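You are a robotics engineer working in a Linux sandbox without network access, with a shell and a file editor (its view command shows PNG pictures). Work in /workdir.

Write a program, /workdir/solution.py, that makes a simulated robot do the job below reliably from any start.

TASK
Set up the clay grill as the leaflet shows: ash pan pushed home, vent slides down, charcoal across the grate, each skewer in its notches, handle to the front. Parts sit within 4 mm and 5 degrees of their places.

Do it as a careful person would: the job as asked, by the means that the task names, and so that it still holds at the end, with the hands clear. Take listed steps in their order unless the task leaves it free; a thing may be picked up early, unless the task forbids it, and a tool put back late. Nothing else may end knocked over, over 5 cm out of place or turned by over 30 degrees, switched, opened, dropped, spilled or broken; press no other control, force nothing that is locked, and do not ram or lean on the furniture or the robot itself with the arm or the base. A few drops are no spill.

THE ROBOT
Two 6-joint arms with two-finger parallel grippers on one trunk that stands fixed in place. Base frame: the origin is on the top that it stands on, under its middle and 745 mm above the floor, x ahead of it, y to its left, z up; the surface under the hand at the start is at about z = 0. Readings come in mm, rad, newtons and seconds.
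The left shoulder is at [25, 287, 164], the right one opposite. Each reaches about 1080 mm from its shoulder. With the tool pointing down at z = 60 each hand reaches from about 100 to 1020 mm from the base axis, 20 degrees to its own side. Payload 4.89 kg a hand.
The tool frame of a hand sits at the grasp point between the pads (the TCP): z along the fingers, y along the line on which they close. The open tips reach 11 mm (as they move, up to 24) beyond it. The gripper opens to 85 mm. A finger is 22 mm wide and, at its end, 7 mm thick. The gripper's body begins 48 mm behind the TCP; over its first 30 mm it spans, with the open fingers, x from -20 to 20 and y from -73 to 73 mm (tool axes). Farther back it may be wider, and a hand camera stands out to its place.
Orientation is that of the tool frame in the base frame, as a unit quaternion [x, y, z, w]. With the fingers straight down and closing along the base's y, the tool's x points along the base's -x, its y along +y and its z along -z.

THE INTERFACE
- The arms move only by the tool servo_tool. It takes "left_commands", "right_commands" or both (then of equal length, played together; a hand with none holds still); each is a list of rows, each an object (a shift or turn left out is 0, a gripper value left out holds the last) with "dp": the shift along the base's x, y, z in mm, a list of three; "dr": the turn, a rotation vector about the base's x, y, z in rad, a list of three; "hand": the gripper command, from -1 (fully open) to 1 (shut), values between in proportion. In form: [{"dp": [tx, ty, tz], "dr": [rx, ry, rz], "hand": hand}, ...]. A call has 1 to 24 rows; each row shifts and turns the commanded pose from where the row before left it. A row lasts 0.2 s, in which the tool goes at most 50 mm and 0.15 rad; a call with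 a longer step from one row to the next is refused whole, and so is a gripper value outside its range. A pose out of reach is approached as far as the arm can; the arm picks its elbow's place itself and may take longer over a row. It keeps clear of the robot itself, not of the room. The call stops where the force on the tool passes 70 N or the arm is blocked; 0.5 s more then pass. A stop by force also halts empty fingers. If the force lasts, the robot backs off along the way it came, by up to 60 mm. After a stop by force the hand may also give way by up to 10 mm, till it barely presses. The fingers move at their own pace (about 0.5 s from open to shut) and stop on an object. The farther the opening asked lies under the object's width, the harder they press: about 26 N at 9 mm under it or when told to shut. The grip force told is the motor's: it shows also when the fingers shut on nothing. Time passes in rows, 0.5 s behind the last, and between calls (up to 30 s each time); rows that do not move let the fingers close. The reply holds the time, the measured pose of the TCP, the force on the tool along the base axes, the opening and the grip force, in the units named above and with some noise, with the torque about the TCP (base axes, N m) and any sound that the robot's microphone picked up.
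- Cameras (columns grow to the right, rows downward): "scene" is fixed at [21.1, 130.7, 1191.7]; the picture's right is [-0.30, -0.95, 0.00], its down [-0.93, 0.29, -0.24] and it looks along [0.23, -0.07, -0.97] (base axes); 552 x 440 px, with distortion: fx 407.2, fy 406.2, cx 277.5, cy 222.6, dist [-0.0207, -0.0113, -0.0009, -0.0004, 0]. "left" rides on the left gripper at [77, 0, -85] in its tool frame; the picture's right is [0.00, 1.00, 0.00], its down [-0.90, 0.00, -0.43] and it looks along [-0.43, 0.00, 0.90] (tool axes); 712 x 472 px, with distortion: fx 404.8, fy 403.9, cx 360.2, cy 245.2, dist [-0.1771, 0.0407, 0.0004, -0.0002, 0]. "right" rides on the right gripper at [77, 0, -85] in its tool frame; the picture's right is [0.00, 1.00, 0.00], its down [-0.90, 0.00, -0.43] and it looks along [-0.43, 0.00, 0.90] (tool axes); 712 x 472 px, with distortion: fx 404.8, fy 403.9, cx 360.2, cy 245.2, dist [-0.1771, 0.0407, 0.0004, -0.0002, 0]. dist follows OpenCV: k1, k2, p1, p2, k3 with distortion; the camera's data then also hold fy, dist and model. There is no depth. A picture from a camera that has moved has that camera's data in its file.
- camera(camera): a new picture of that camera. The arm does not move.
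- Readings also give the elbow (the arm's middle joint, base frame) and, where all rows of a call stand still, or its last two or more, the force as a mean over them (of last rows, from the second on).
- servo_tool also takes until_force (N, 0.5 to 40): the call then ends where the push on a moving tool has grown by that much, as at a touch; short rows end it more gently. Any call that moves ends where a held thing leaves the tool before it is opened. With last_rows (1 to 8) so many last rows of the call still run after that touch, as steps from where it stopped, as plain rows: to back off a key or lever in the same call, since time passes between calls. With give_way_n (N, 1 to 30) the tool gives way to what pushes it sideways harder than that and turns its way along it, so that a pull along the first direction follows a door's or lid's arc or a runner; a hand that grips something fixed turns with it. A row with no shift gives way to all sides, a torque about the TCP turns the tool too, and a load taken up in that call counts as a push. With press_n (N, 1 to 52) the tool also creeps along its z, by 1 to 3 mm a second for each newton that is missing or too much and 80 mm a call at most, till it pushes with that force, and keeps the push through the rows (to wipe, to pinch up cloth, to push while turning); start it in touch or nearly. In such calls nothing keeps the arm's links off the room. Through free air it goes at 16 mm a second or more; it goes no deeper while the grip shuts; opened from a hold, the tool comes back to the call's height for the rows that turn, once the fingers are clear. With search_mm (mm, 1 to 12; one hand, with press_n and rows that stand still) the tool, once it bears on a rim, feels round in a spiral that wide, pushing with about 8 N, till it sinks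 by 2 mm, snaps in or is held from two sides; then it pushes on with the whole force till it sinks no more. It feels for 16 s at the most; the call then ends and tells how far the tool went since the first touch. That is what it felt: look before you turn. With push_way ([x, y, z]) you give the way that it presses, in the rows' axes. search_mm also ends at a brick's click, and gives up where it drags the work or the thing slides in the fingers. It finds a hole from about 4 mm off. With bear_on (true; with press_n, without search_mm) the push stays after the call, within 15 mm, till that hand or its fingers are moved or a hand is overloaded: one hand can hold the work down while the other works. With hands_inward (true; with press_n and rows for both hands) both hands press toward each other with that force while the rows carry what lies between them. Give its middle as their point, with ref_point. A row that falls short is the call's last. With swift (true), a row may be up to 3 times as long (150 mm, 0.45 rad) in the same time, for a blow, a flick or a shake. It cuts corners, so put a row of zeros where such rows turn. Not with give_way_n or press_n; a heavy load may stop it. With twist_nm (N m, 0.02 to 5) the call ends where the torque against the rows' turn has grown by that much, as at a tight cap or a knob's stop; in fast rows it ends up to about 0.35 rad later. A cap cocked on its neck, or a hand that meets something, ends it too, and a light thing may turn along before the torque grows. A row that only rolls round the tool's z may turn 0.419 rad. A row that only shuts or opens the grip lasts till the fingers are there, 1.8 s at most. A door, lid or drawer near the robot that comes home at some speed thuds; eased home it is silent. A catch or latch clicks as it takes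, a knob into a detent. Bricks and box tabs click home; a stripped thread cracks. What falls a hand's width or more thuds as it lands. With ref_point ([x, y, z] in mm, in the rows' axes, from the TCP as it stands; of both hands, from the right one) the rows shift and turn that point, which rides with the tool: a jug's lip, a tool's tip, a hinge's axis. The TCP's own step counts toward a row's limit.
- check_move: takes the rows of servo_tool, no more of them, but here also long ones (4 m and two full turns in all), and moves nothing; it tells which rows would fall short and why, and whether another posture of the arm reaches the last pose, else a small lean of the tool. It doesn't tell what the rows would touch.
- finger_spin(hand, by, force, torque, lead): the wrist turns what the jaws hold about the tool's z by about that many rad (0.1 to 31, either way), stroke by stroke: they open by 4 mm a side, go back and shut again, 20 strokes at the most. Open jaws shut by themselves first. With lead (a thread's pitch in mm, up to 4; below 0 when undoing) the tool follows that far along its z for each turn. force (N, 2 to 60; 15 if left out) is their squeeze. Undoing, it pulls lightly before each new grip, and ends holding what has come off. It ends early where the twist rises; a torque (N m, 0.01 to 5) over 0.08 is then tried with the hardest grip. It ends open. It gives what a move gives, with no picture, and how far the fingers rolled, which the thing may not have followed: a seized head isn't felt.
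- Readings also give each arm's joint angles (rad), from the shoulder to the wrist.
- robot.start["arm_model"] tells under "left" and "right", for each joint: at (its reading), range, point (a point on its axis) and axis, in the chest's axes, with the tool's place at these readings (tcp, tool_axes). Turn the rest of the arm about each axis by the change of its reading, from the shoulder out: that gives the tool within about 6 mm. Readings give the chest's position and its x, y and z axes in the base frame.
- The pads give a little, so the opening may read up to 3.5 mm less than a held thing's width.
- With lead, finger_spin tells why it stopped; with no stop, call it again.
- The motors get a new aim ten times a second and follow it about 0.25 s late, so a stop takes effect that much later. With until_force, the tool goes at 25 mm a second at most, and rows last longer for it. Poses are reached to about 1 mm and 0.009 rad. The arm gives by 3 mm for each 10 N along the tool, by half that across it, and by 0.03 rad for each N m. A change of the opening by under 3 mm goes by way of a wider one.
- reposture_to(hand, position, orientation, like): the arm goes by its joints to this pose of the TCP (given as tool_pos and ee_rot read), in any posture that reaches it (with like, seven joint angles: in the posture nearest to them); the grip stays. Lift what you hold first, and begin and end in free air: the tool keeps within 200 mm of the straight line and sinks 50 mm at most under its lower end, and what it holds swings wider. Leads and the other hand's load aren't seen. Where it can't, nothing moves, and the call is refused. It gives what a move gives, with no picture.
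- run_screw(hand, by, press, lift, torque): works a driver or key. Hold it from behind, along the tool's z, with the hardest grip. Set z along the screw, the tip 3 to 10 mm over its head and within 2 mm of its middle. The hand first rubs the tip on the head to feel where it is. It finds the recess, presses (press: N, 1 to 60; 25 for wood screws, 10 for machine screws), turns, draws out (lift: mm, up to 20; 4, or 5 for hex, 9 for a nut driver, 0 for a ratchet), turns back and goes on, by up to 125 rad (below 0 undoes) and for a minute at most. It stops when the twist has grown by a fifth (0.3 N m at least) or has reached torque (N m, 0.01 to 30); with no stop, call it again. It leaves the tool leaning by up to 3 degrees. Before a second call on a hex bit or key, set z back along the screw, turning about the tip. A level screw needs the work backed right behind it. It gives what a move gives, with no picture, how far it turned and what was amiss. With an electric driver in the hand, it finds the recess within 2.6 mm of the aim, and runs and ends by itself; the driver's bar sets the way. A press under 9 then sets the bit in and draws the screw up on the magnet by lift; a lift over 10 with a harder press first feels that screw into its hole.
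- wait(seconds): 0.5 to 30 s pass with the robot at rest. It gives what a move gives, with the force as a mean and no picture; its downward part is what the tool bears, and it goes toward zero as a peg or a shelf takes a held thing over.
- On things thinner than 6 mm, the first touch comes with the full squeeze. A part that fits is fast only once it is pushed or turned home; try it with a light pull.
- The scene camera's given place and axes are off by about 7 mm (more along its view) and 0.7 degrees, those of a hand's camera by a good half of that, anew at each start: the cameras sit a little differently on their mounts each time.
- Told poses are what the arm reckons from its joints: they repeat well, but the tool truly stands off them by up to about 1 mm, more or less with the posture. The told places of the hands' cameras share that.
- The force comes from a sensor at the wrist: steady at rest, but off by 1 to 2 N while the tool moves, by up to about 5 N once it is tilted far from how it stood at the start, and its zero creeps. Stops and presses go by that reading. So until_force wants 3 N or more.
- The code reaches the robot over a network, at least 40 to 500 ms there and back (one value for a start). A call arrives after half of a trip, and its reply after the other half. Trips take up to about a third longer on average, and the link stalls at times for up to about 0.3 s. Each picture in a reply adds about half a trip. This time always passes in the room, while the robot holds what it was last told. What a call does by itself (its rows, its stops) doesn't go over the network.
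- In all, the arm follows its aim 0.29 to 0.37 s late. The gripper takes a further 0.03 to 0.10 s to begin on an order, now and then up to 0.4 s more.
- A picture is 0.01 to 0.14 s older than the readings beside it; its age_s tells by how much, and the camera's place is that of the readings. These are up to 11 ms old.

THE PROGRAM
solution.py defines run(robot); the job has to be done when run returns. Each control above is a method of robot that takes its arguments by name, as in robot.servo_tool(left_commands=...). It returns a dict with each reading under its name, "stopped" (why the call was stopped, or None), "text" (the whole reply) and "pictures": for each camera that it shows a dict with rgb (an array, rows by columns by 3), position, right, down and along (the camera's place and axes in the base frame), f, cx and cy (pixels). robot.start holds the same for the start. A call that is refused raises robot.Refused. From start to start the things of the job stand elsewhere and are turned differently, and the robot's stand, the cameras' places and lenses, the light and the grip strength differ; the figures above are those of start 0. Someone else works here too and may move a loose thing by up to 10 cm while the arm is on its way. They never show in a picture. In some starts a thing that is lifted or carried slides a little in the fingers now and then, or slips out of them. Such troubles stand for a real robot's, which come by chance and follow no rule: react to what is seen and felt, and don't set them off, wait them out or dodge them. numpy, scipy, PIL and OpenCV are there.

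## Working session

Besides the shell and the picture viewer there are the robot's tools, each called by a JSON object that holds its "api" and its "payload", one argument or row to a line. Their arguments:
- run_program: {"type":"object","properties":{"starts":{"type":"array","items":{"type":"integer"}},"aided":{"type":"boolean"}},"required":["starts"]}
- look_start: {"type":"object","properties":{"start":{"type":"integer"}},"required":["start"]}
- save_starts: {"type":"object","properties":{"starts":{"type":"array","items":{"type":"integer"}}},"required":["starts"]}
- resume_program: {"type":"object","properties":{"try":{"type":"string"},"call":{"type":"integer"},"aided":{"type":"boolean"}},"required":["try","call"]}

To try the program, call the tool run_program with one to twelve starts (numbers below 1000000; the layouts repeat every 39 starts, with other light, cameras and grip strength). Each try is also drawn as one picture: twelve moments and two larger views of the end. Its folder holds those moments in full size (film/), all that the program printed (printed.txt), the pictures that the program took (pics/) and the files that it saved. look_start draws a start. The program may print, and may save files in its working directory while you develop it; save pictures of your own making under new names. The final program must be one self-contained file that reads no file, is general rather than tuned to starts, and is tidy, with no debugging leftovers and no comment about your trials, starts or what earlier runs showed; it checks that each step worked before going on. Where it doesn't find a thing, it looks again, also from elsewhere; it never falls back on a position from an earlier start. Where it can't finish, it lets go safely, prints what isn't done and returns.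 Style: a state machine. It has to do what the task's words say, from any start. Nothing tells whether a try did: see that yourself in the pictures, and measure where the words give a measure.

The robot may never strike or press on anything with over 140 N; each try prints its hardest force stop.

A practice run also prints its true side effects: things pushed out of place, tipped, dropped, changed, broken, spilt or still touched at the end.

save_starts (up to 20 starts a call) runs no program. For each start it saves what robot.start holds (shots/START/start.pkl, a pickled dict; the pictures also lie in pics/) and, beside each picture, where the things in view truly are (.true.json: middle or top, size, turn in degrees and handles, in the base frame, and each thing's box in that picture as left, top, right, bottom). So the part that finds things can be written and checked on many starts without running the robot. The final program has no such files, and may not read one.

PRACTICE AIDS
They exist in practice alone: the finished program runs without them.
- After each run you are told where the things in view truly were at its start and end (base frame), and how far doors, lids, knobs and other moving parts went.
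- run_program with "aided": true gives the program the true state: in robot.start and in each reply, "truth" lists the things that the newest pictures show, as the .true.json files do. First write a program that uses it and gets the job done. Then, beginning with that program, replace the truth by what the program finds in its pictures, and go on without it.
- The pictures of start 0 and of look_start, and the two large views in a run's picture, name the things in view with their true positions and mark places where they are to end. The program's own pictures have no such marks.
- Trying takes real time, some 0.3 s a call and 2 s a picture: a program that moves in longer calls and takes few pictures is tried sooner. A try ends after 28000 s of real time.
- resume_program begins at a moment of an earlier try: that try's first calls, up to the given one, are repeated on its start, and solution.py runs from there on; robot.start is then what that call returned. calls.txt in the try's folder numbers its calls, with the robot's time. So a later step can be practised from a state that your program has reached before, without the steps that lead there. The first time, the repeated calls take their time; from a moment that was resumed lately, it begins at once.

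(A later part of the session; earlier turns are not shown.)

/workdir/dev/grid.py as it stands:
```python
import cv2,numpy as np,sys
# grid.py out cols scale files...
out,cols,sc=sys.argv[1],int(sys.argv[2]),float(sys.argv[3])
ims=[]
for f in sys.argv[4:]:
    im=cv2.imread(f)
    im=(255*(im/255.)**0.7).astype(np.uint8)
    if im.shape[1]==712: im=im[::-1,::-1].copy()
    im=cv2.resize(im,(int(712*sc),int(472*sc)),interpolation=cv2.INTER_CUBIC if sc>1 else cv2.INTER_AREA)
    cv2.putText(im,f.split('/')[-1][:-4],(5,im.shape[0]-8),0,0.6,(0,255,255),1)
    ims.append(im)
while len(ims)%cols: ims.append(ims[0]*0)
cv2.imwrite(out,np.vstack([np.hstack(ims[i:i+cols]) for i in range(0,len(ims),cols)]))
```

View /workdir/dev/a.png

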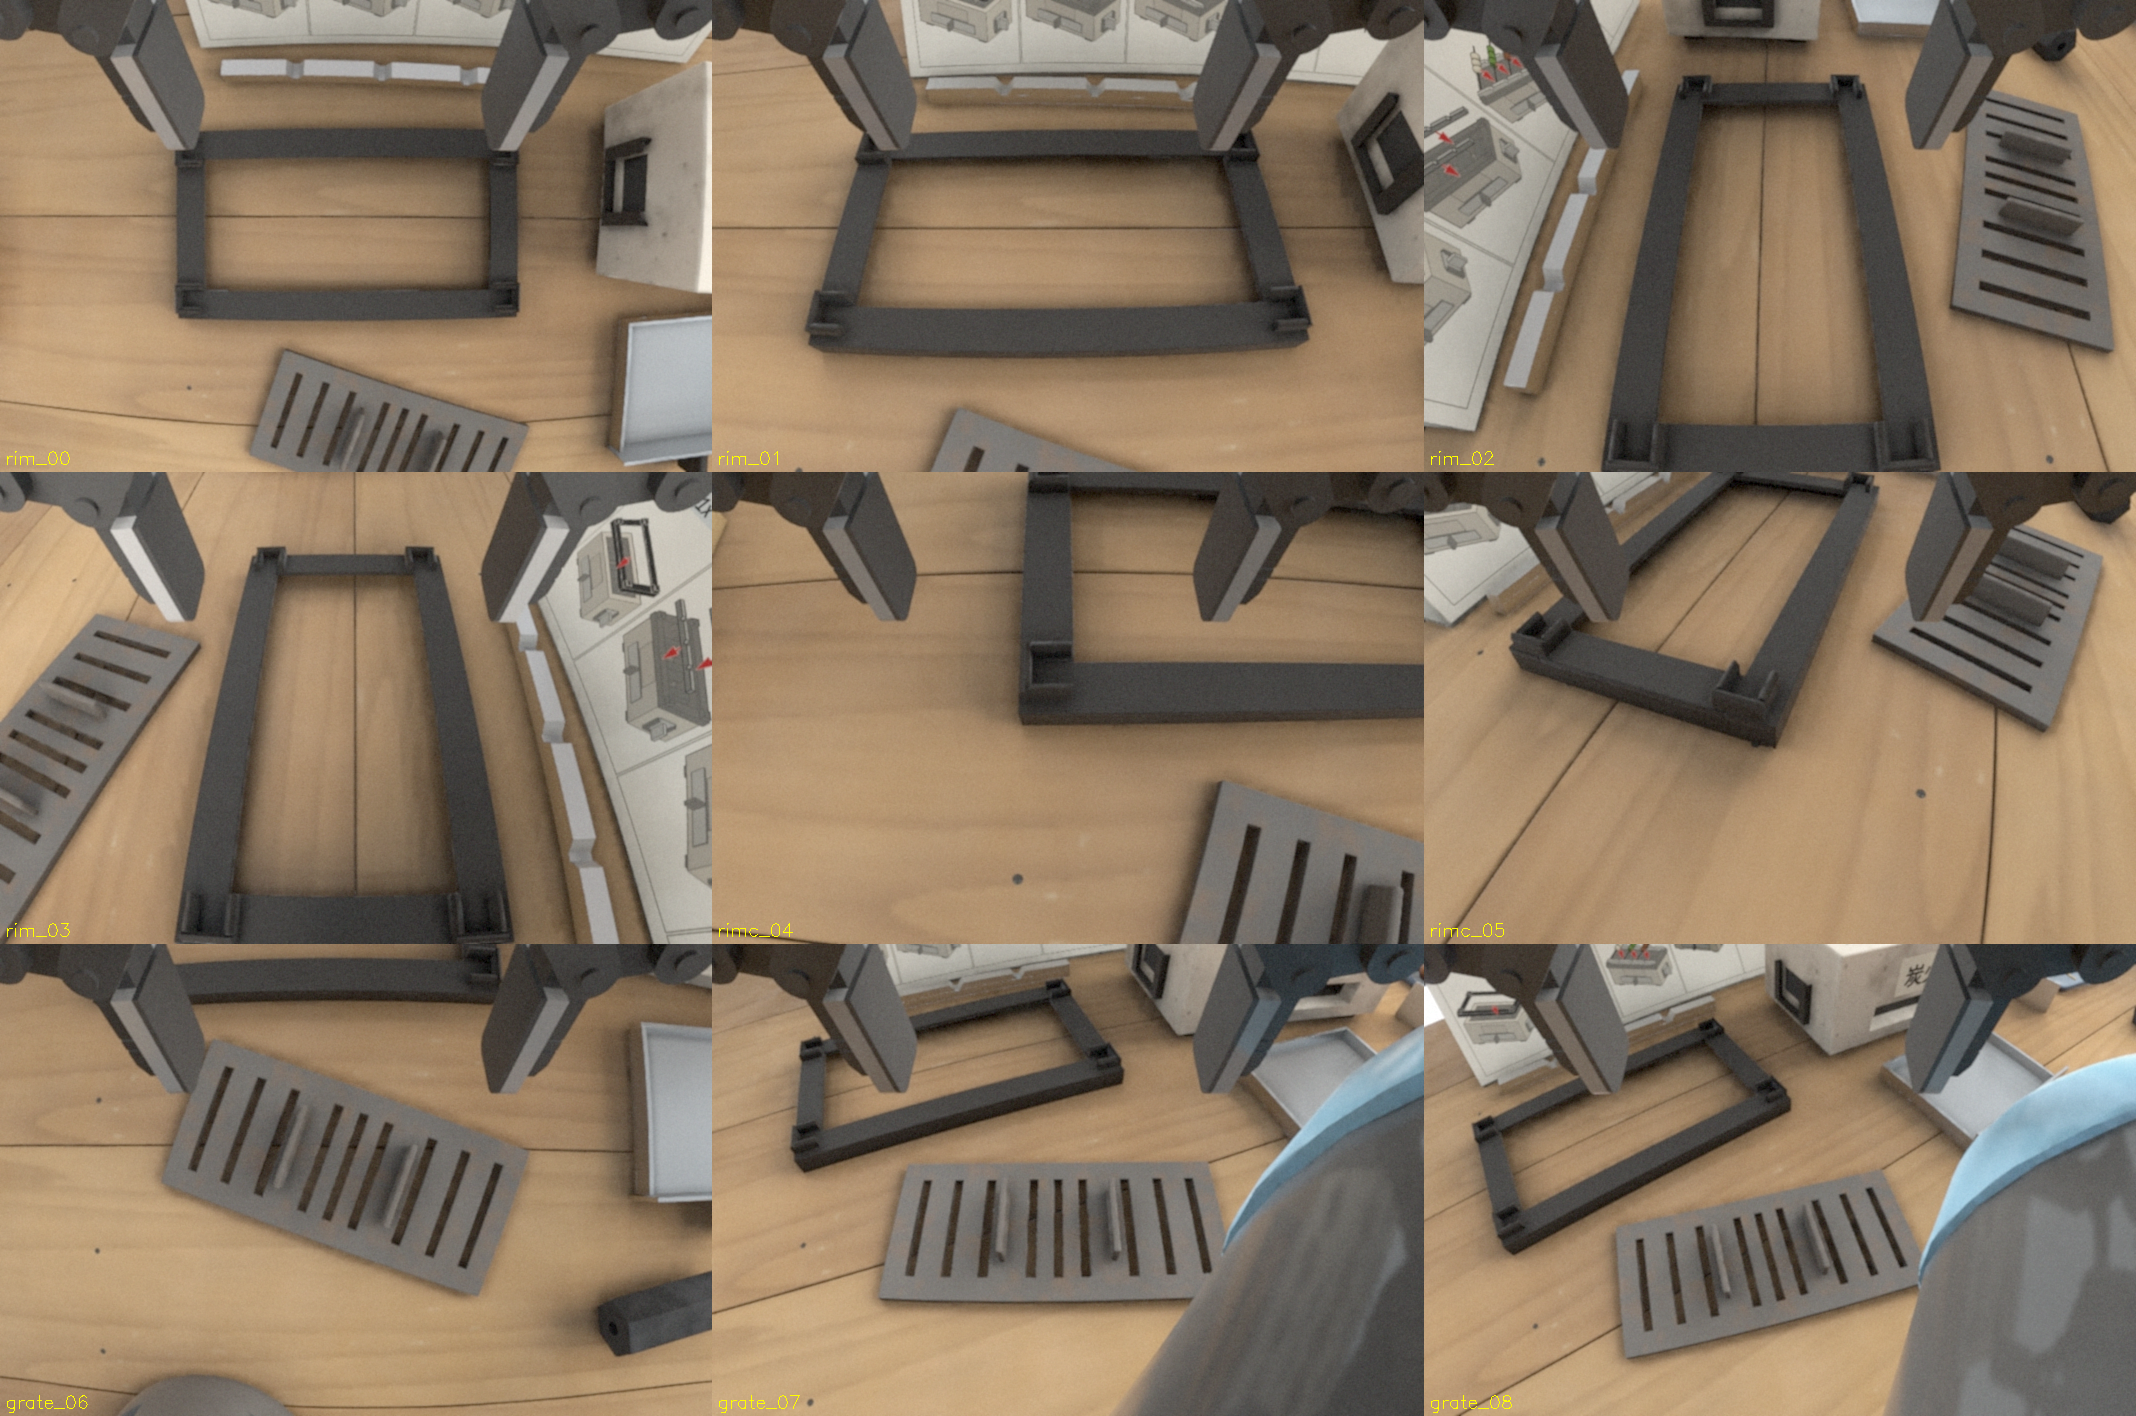

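View /workdir/dev/b.png

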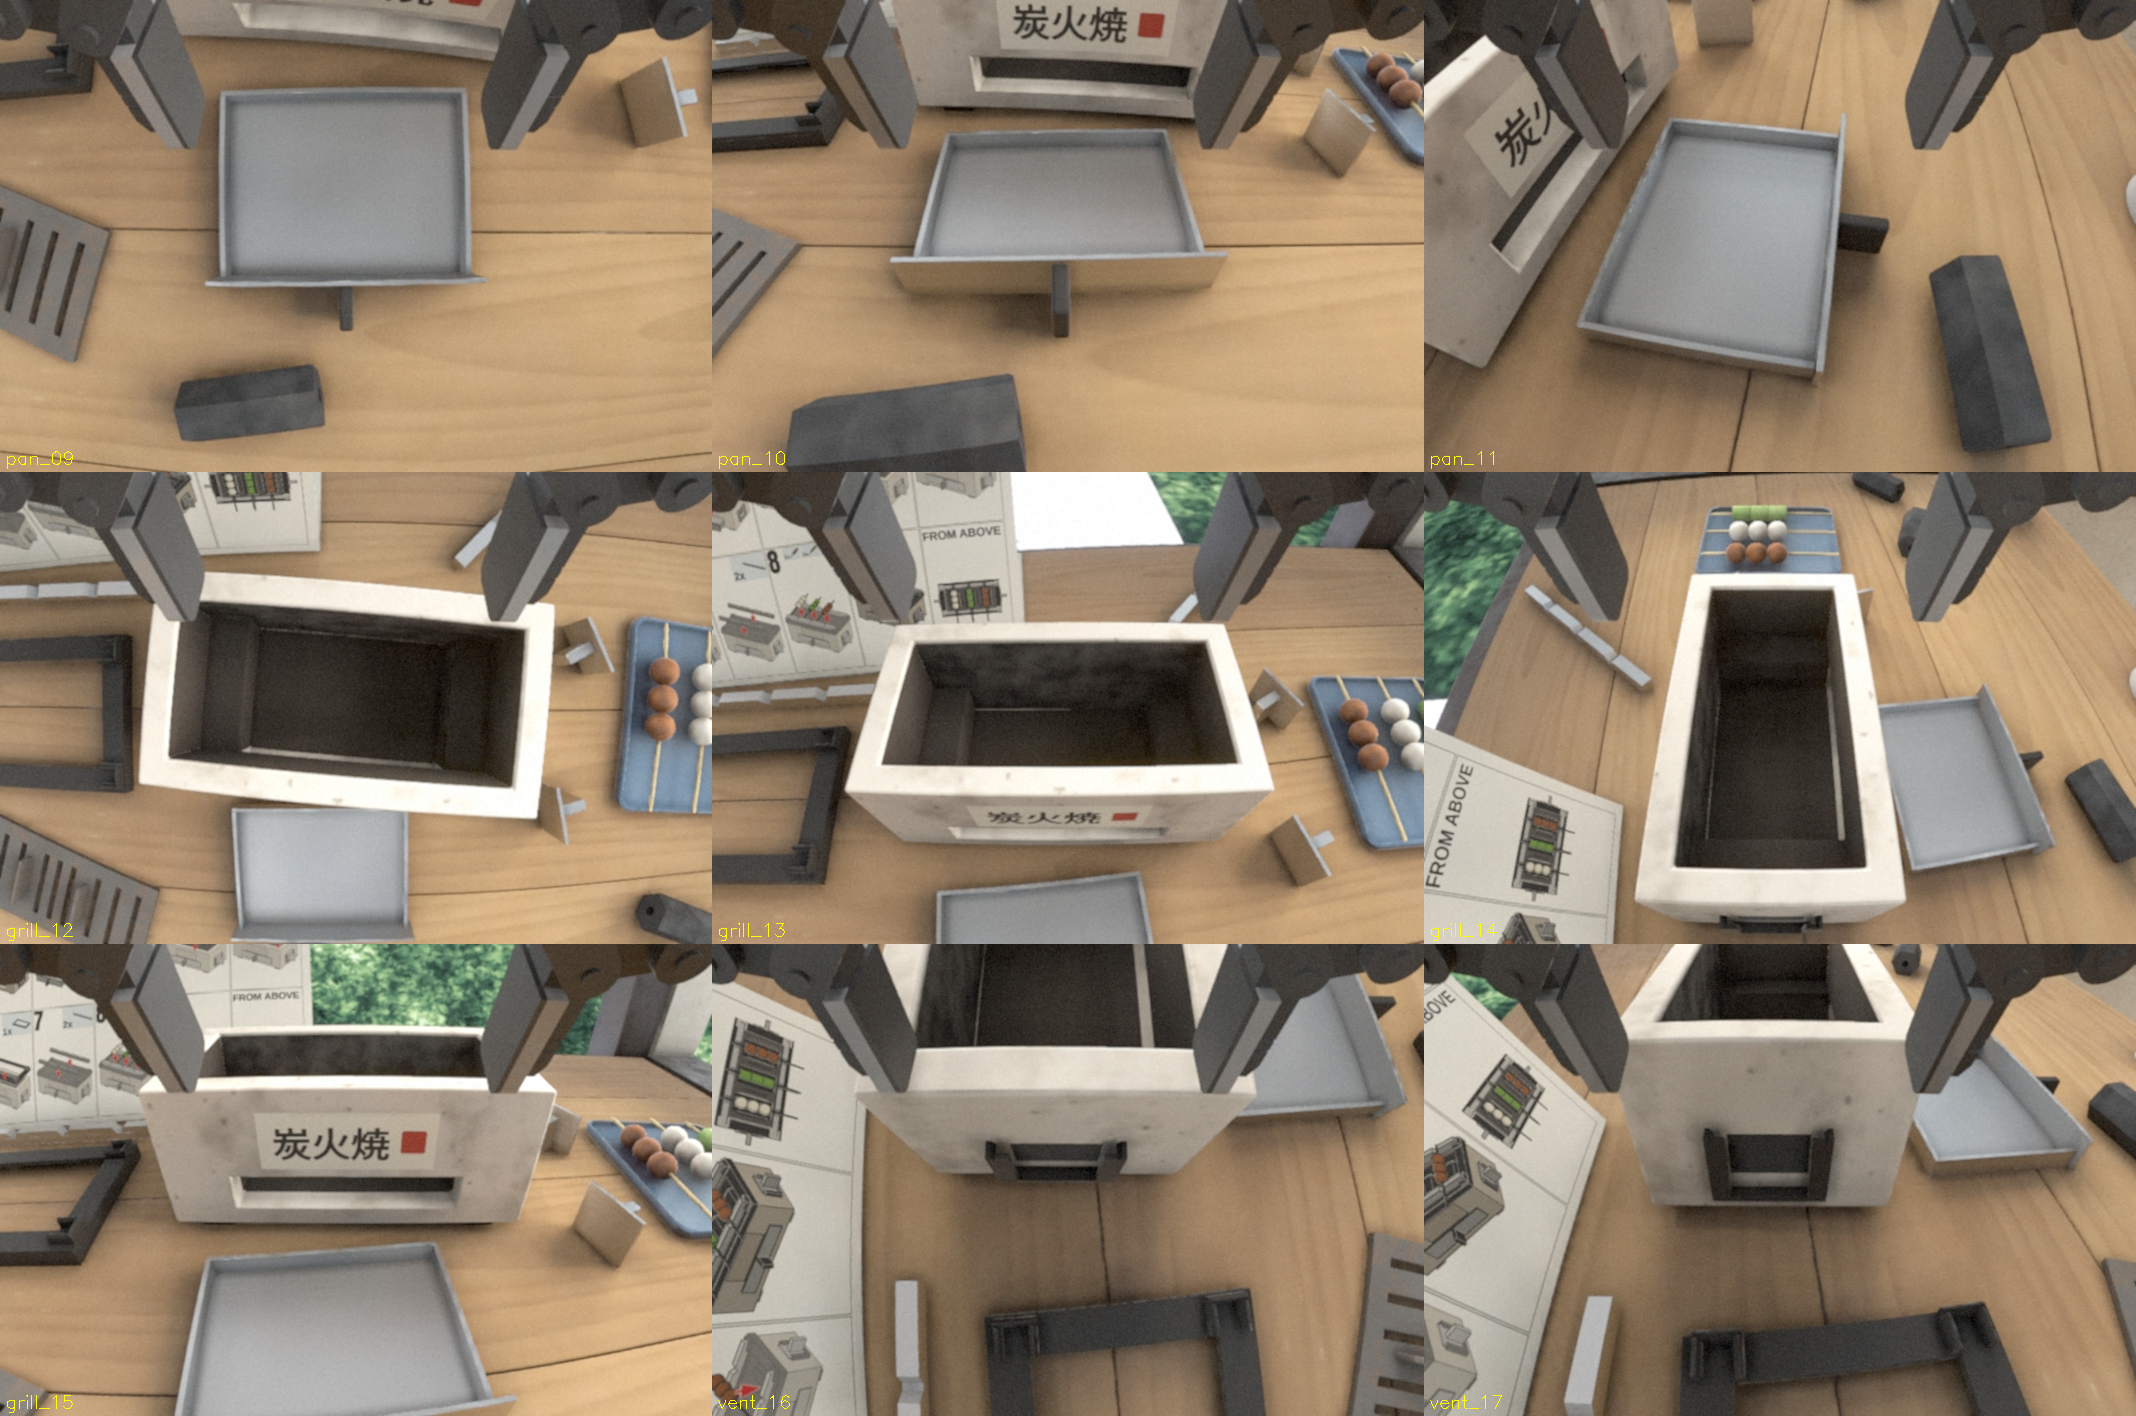

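```bash
cd /workdir/runs/005_start1; python3 ../../dev/grid.py ../../dev/a.png 3 1 slide*.png skew*.png bar*.png log_27.png
```

```text
(no output)
```

View /workdir/dev/a.png

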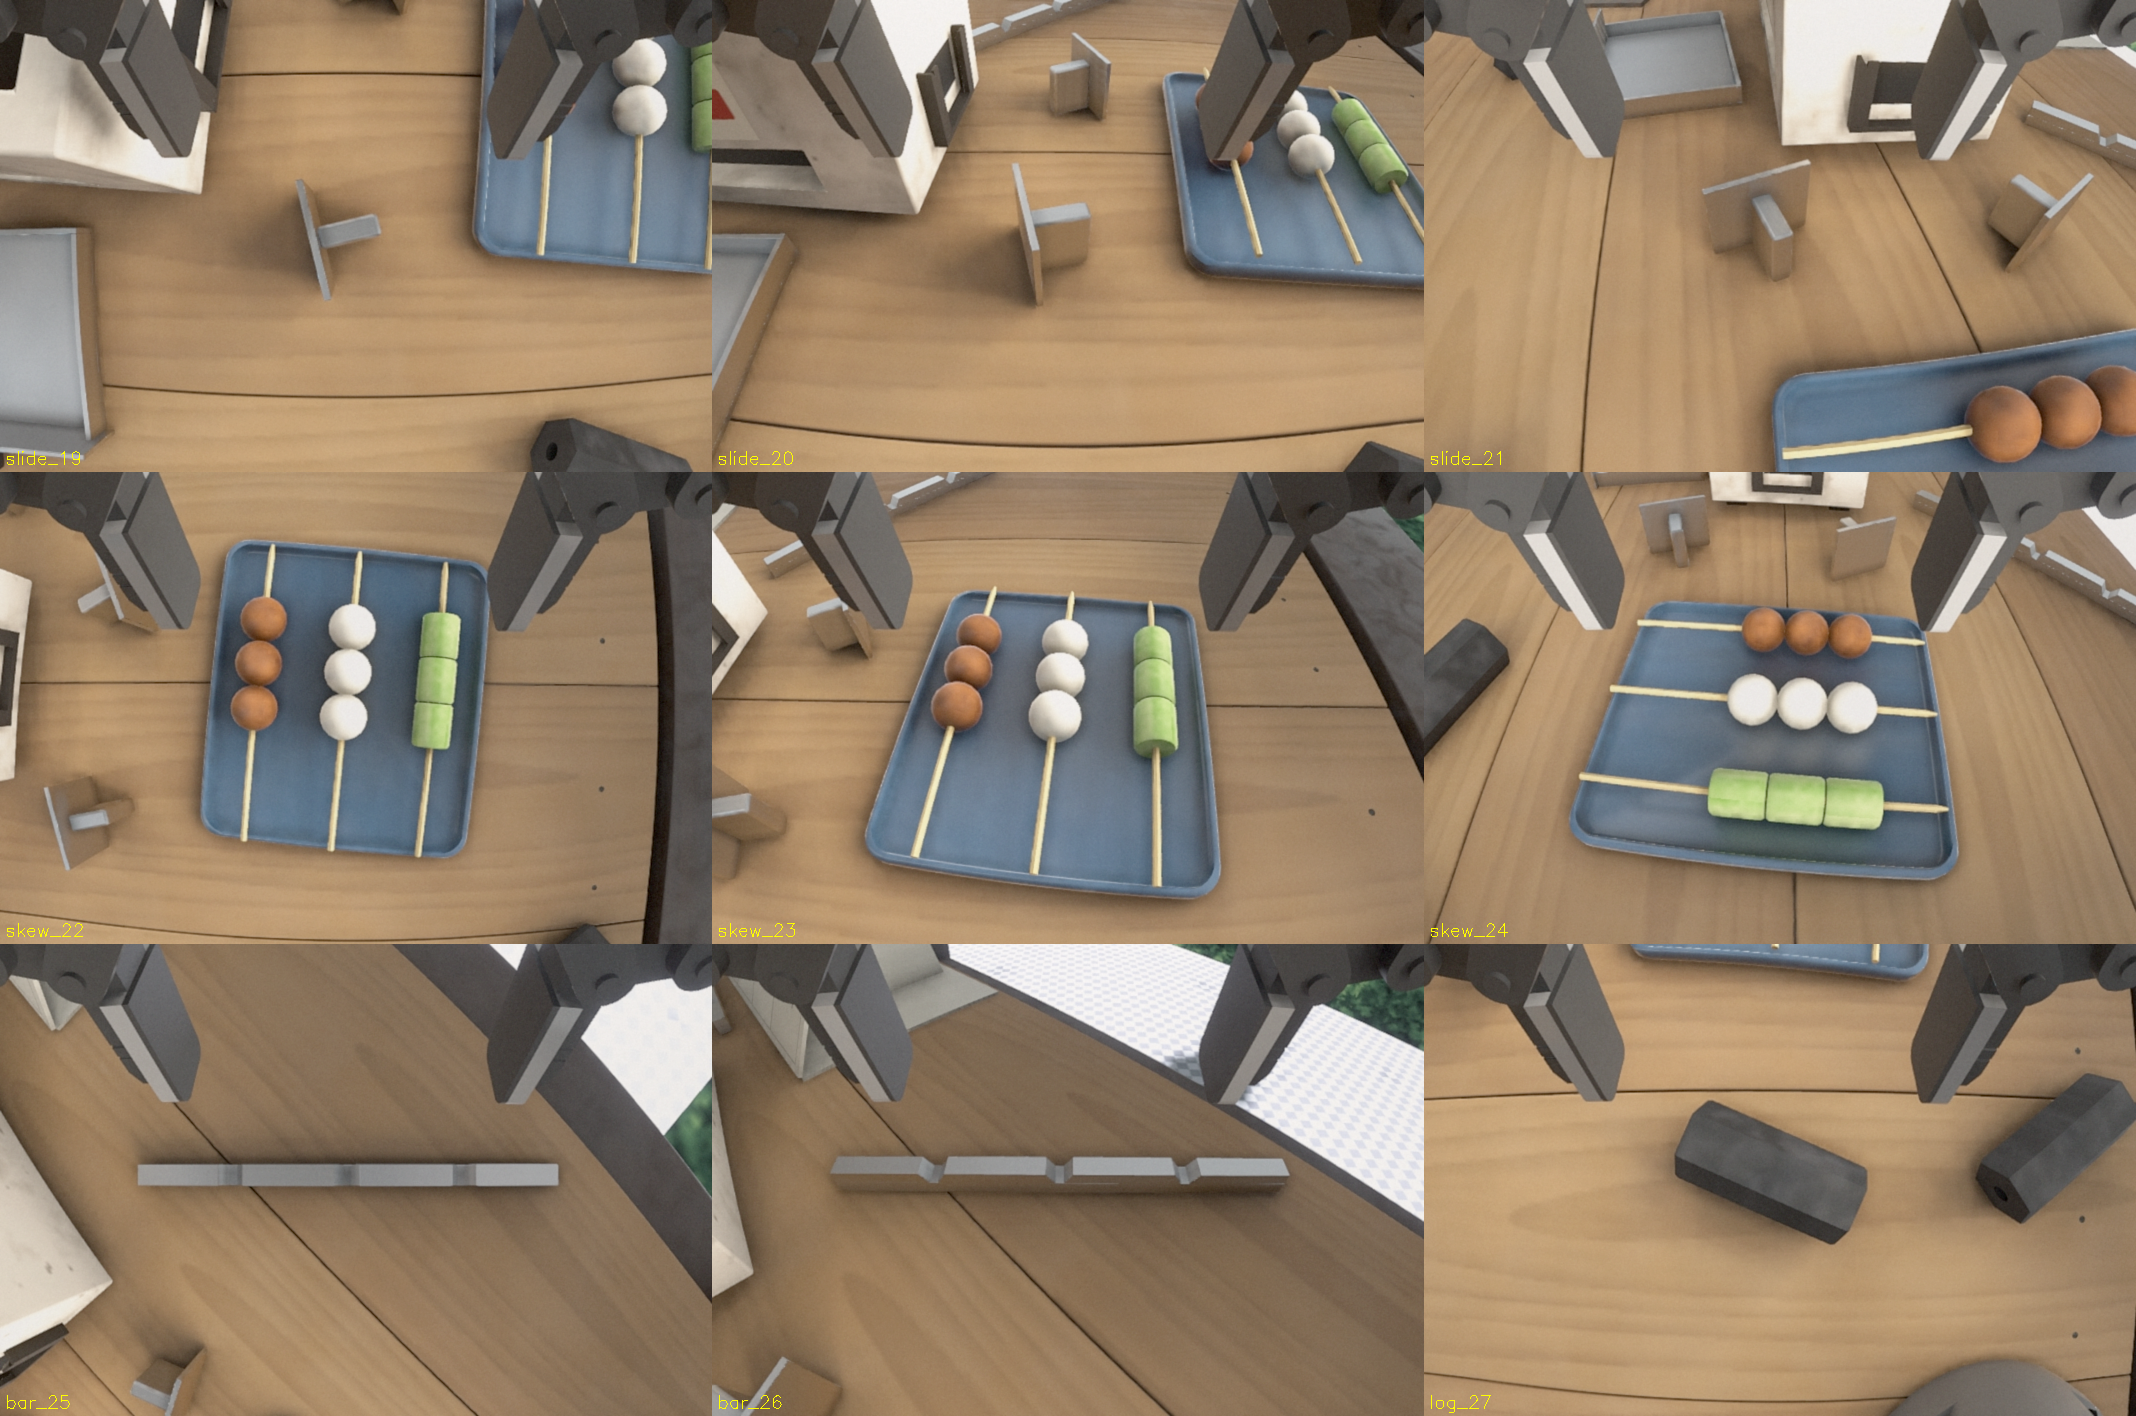

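```bash
cd /workdir
python3 - <<'E'
import pickle,glob,numpy as np
from scipy.spatial.transform import Rotation as Rot
np.set_printoptions(precision=3,suppress=True)
for f in sorted(glob.glob('runs/005_start1/*.pkl'),key=lambda s:s[-6:])[::2]:
    d=pickle.load(open(f,'rb')); p=d['pic']; h='left' if int(f[-6:-4])<19 else 'right'
    R=Rot.from_quat(d['state'][h+'_ee_rot']).as_matrix(); t=np.array(d['state'][h+'_tool_pos'])
    C=np.c_[p['right'],p['down'],p['along']]
    print(f[-12:],R.T@(p['position']-t),R.T@C[:,2],R.T@C[:,0],p['age_s'])
print(p['position'],p['right'],d['state'].keys())
for s in range(0,39,4):
    d=pickle.load(open(f'shots/{s}/start.pkl','rb'))
    for h in ('left','right'):
        p=d['pictures'][h];R=Rot.from_quat(d[h+'_ee_rot']).as_matrix(); t=np.array(d[h+'_tool_pos'])
        print(s,h,R.T@(p['position']-t),R.T@p['along'],p['cx'],p['cy'],p['dist'],d['arm_model'][h]['point'][0])
E
```

```text
1/rim_00.pkl [ 75.604   1.002 -84.711] [-0.431  0.     0.902] [0. 1. 0.] 0.043
1/rim_02.pkl [ 77.821   0.93  -84.549] [-0.43  -0.     0.903] [-0.  1.  0.] 0.051
/rimc_04.pkl [ 75.866   1.208 -84.446] [-0.43  -0.     0.903] [-0.  1. -0.] 0.032
grate_06.pkl [ 75.864   1.041 -84.818] [-0.431  0.     0.902] [-0.  1. -0.] 0.027
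grate_08.pkl [ 76.799   1.288 -84.087] [-0.431  0.002  0.902] [ 0.002  1.    -0.001] 0.04
1/pan_10.pkl [ 75.718   1.504 -83.876] [-0.43  -0.003  0.903] [-0.001  1.     0.002] 0.025
grill_12.pkl [ 75.764   1.003 -84.789] [-0.431  0.001  0.903] [-0.     1.    -0.001] 0.038
grill_14.pkl [ 78.111   0.958 -84.632] [-0.431  0.     0.902] [0. 1. 0.] 0.035
/vent_16.pkl [ 78.049   0.929 -84.042] [-0.432 -0.     0.902] [0.    1.    0.001] 0.03
/vent_18.pkl [ 76.906   1.724 -84.094] [-0.43  -0.002  0.903] [-0.001  1.     0.002] 0.049
slide_20.pkl [ 77.092   0.422 -84.434] [-0.43  -0.002  0.903] [-0.001  1.     0.001] 0.043
/skew_22.pkl [ 76.718   0.287 -84.228] [-0.431  0.     0.902] [-0.  1. -0.] 0.025
/skew_24.pkl [ 76.23    0.338 -84.381] [-0.43  -0.001  0.903] [-0.001  1.     0.001] 0.025
1/bar_26.pkl [ 76.289   0.133 -84.28 ] [-0.429 -0.001  0.903] [-0.     1.     0.001] 0.052
1/log_28.pkl [ 76.262   0.251 -84.011] [-0.429  0.     0.903] [ 0.  1. -0.] 0.041
[ 190.6 -384.1  275.6] [-0.772  0.631  0.073] dict_keys(['stopped', 'text', 'time', 'left_tool_pos', 'left_ee_rot', 'left_wrist_force', 'left_mean force', 'left_ft_torque', 'left_finger_gap', 'left_grasp_force', 'left_joint angles', 'left_elbow', 'right_tool_pos', 'right_ee_rot', 'right_wrist_force', 'right_mean force', 'right_ft_torque', 'right_finger_gap', 'right_grasp_force', 'right_joint angles', 'right_elbow', "right joints allow a turn about the tool's z of", 'chest position', 'chest axes', 'truth'])
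0 left [ 75.767  -0.551 -84.149] [-0.43   0.001  0.903] 360.2 245.2 [-0.177  0.041  0.    -0.     0.   ] [60.0, 420.0, 0.0]
0 right [ 76.669  -0.184 -84.647] [-0.431  0.001  0.902] 360.2 245.2 [-0.177  0.041  0.    -0.     0.   ] [60.0, -420.0, 0.0]
4 left [ 75.7   0.1 -84.1] [-0.43   0.001  0.903] 360.2 245.2 [-0.177  0.041  0.    -0.     0.   ] [60.0, 420.0, 0.0]
4 right [ 76.3     0.463 -84.2  ] [-0.43  -0.     0.903] 360.2 245.2 [-0.177  0.041  0.    -0.     0.   ] [60.0, -420.0, 0.0]
8 left [ 75.601  -0.249 -84.6  ] [-0.429 -0.002  0.903] 360.2 245.2 [-0.177  0.041  0.    -0.     0.   ] [60.0, 420.0, 0.0]
8 right [ 76.4   0.  -84.3] [-0.43  -0.003  0.903] 360.2 245.2 [-0.177  0.041  0.    -0.     0.   ] [60.0, -420.0, 0.0]
12 left [ 77.3   1.4 -84.5] [-0.431  0.001  0.902] 360.2 245.2 [-0.177  0.041  0.    -0.     0.   ] [60.0, 420.0, 0.0]
12 right [ 77.3   0.3 -84.4] [-0.43   0.001  0.903] 360.2 245.2 [-0.177  0.041  0.    -0.     0.   ] [60.0, -420.0, 0.0]
16 left [ 76.631   1.231 -84.356] [-0.43   0.001  0.903] 360.2 245.2 [-0.177  0.041  0.    -0.     0.   ] [60.0, 420.0, 0.0]
16 right [ 76.931   0.5   -84.554] [-0.43   0.     0.903] 360.2 245.2 [-0.177  0.041  0.    -0.     0.   ] [60.0, -420.0, 0.0]
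20 left [ 78.4   0.  -84.2] [-0.431  0.001  0.902] 360.2 245.2 [-0.177  0.041  0.    -0.     0.   ] [60.0, 420.0, 0.0]
20 right [ 77.   -0.2 -84.1] [-0.43   0.001  0.903] 360.2 245.2 [-0.177  0.041  0.    -0.     0.   ] [60.0, -420.0, 0.0]
24 left [ 76.931   1.9   -84.554] [-0.43   0.001  0.903] 360.2 245.2 [-0.177  0.041  0.    -0.     0.   ] [60.0, 420.0, 0.0]
24 right [ 77.3   0.5 -84.2] [-0.431  0.001  0.902] 360.2 245.2 [-0.177  0.041  0.    -0.     0.   ] [60.0, -420.0, 0.0]
28 left [ 76.125   1.536 -84.655] [-0.428 -0.001  0.904] 360.2 245.2 [-0.177  0.041  0.    -0.     0.   ] [60.0, 420.0, 0.0]
28 right [ 76.929   0.608 -84.654] [-0.428 -0.001  0.904] 360.2 245.2 [-0.177  0.041  0.    -0.     0.   ] [60.0, -420.0, 0.0]
32 left [ 75.2    -0.219 -84.1  ] [-0.43   0.     0.903] 360.2 245.2 [-0.177  0.041  0.    -0.     0.   ] [60.0, 420.0, 0.0]
32 right [ 76.432  -0.068 -84.053] [-0.429  0.     0.903] 360.2 245.2 [-0.177  0.041  0.    -0.     0.   ] [60.0, -420.0, 0.0]
36 left [ 78.2  -0.5 -84. ] [-0.431  0.     0.902] 360.2 245.2 [-0.177  0.041  0.    -0.     0.   ] [60.0, 420.0, 0.0]
36 right [ 77.4  -0.5 -84.2] [-0.43   0.001  0.903] 360.2 245.2 [-0.177  0.041  0.    -0.     0.   ] [60.0, -420.0, 0.0]
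```

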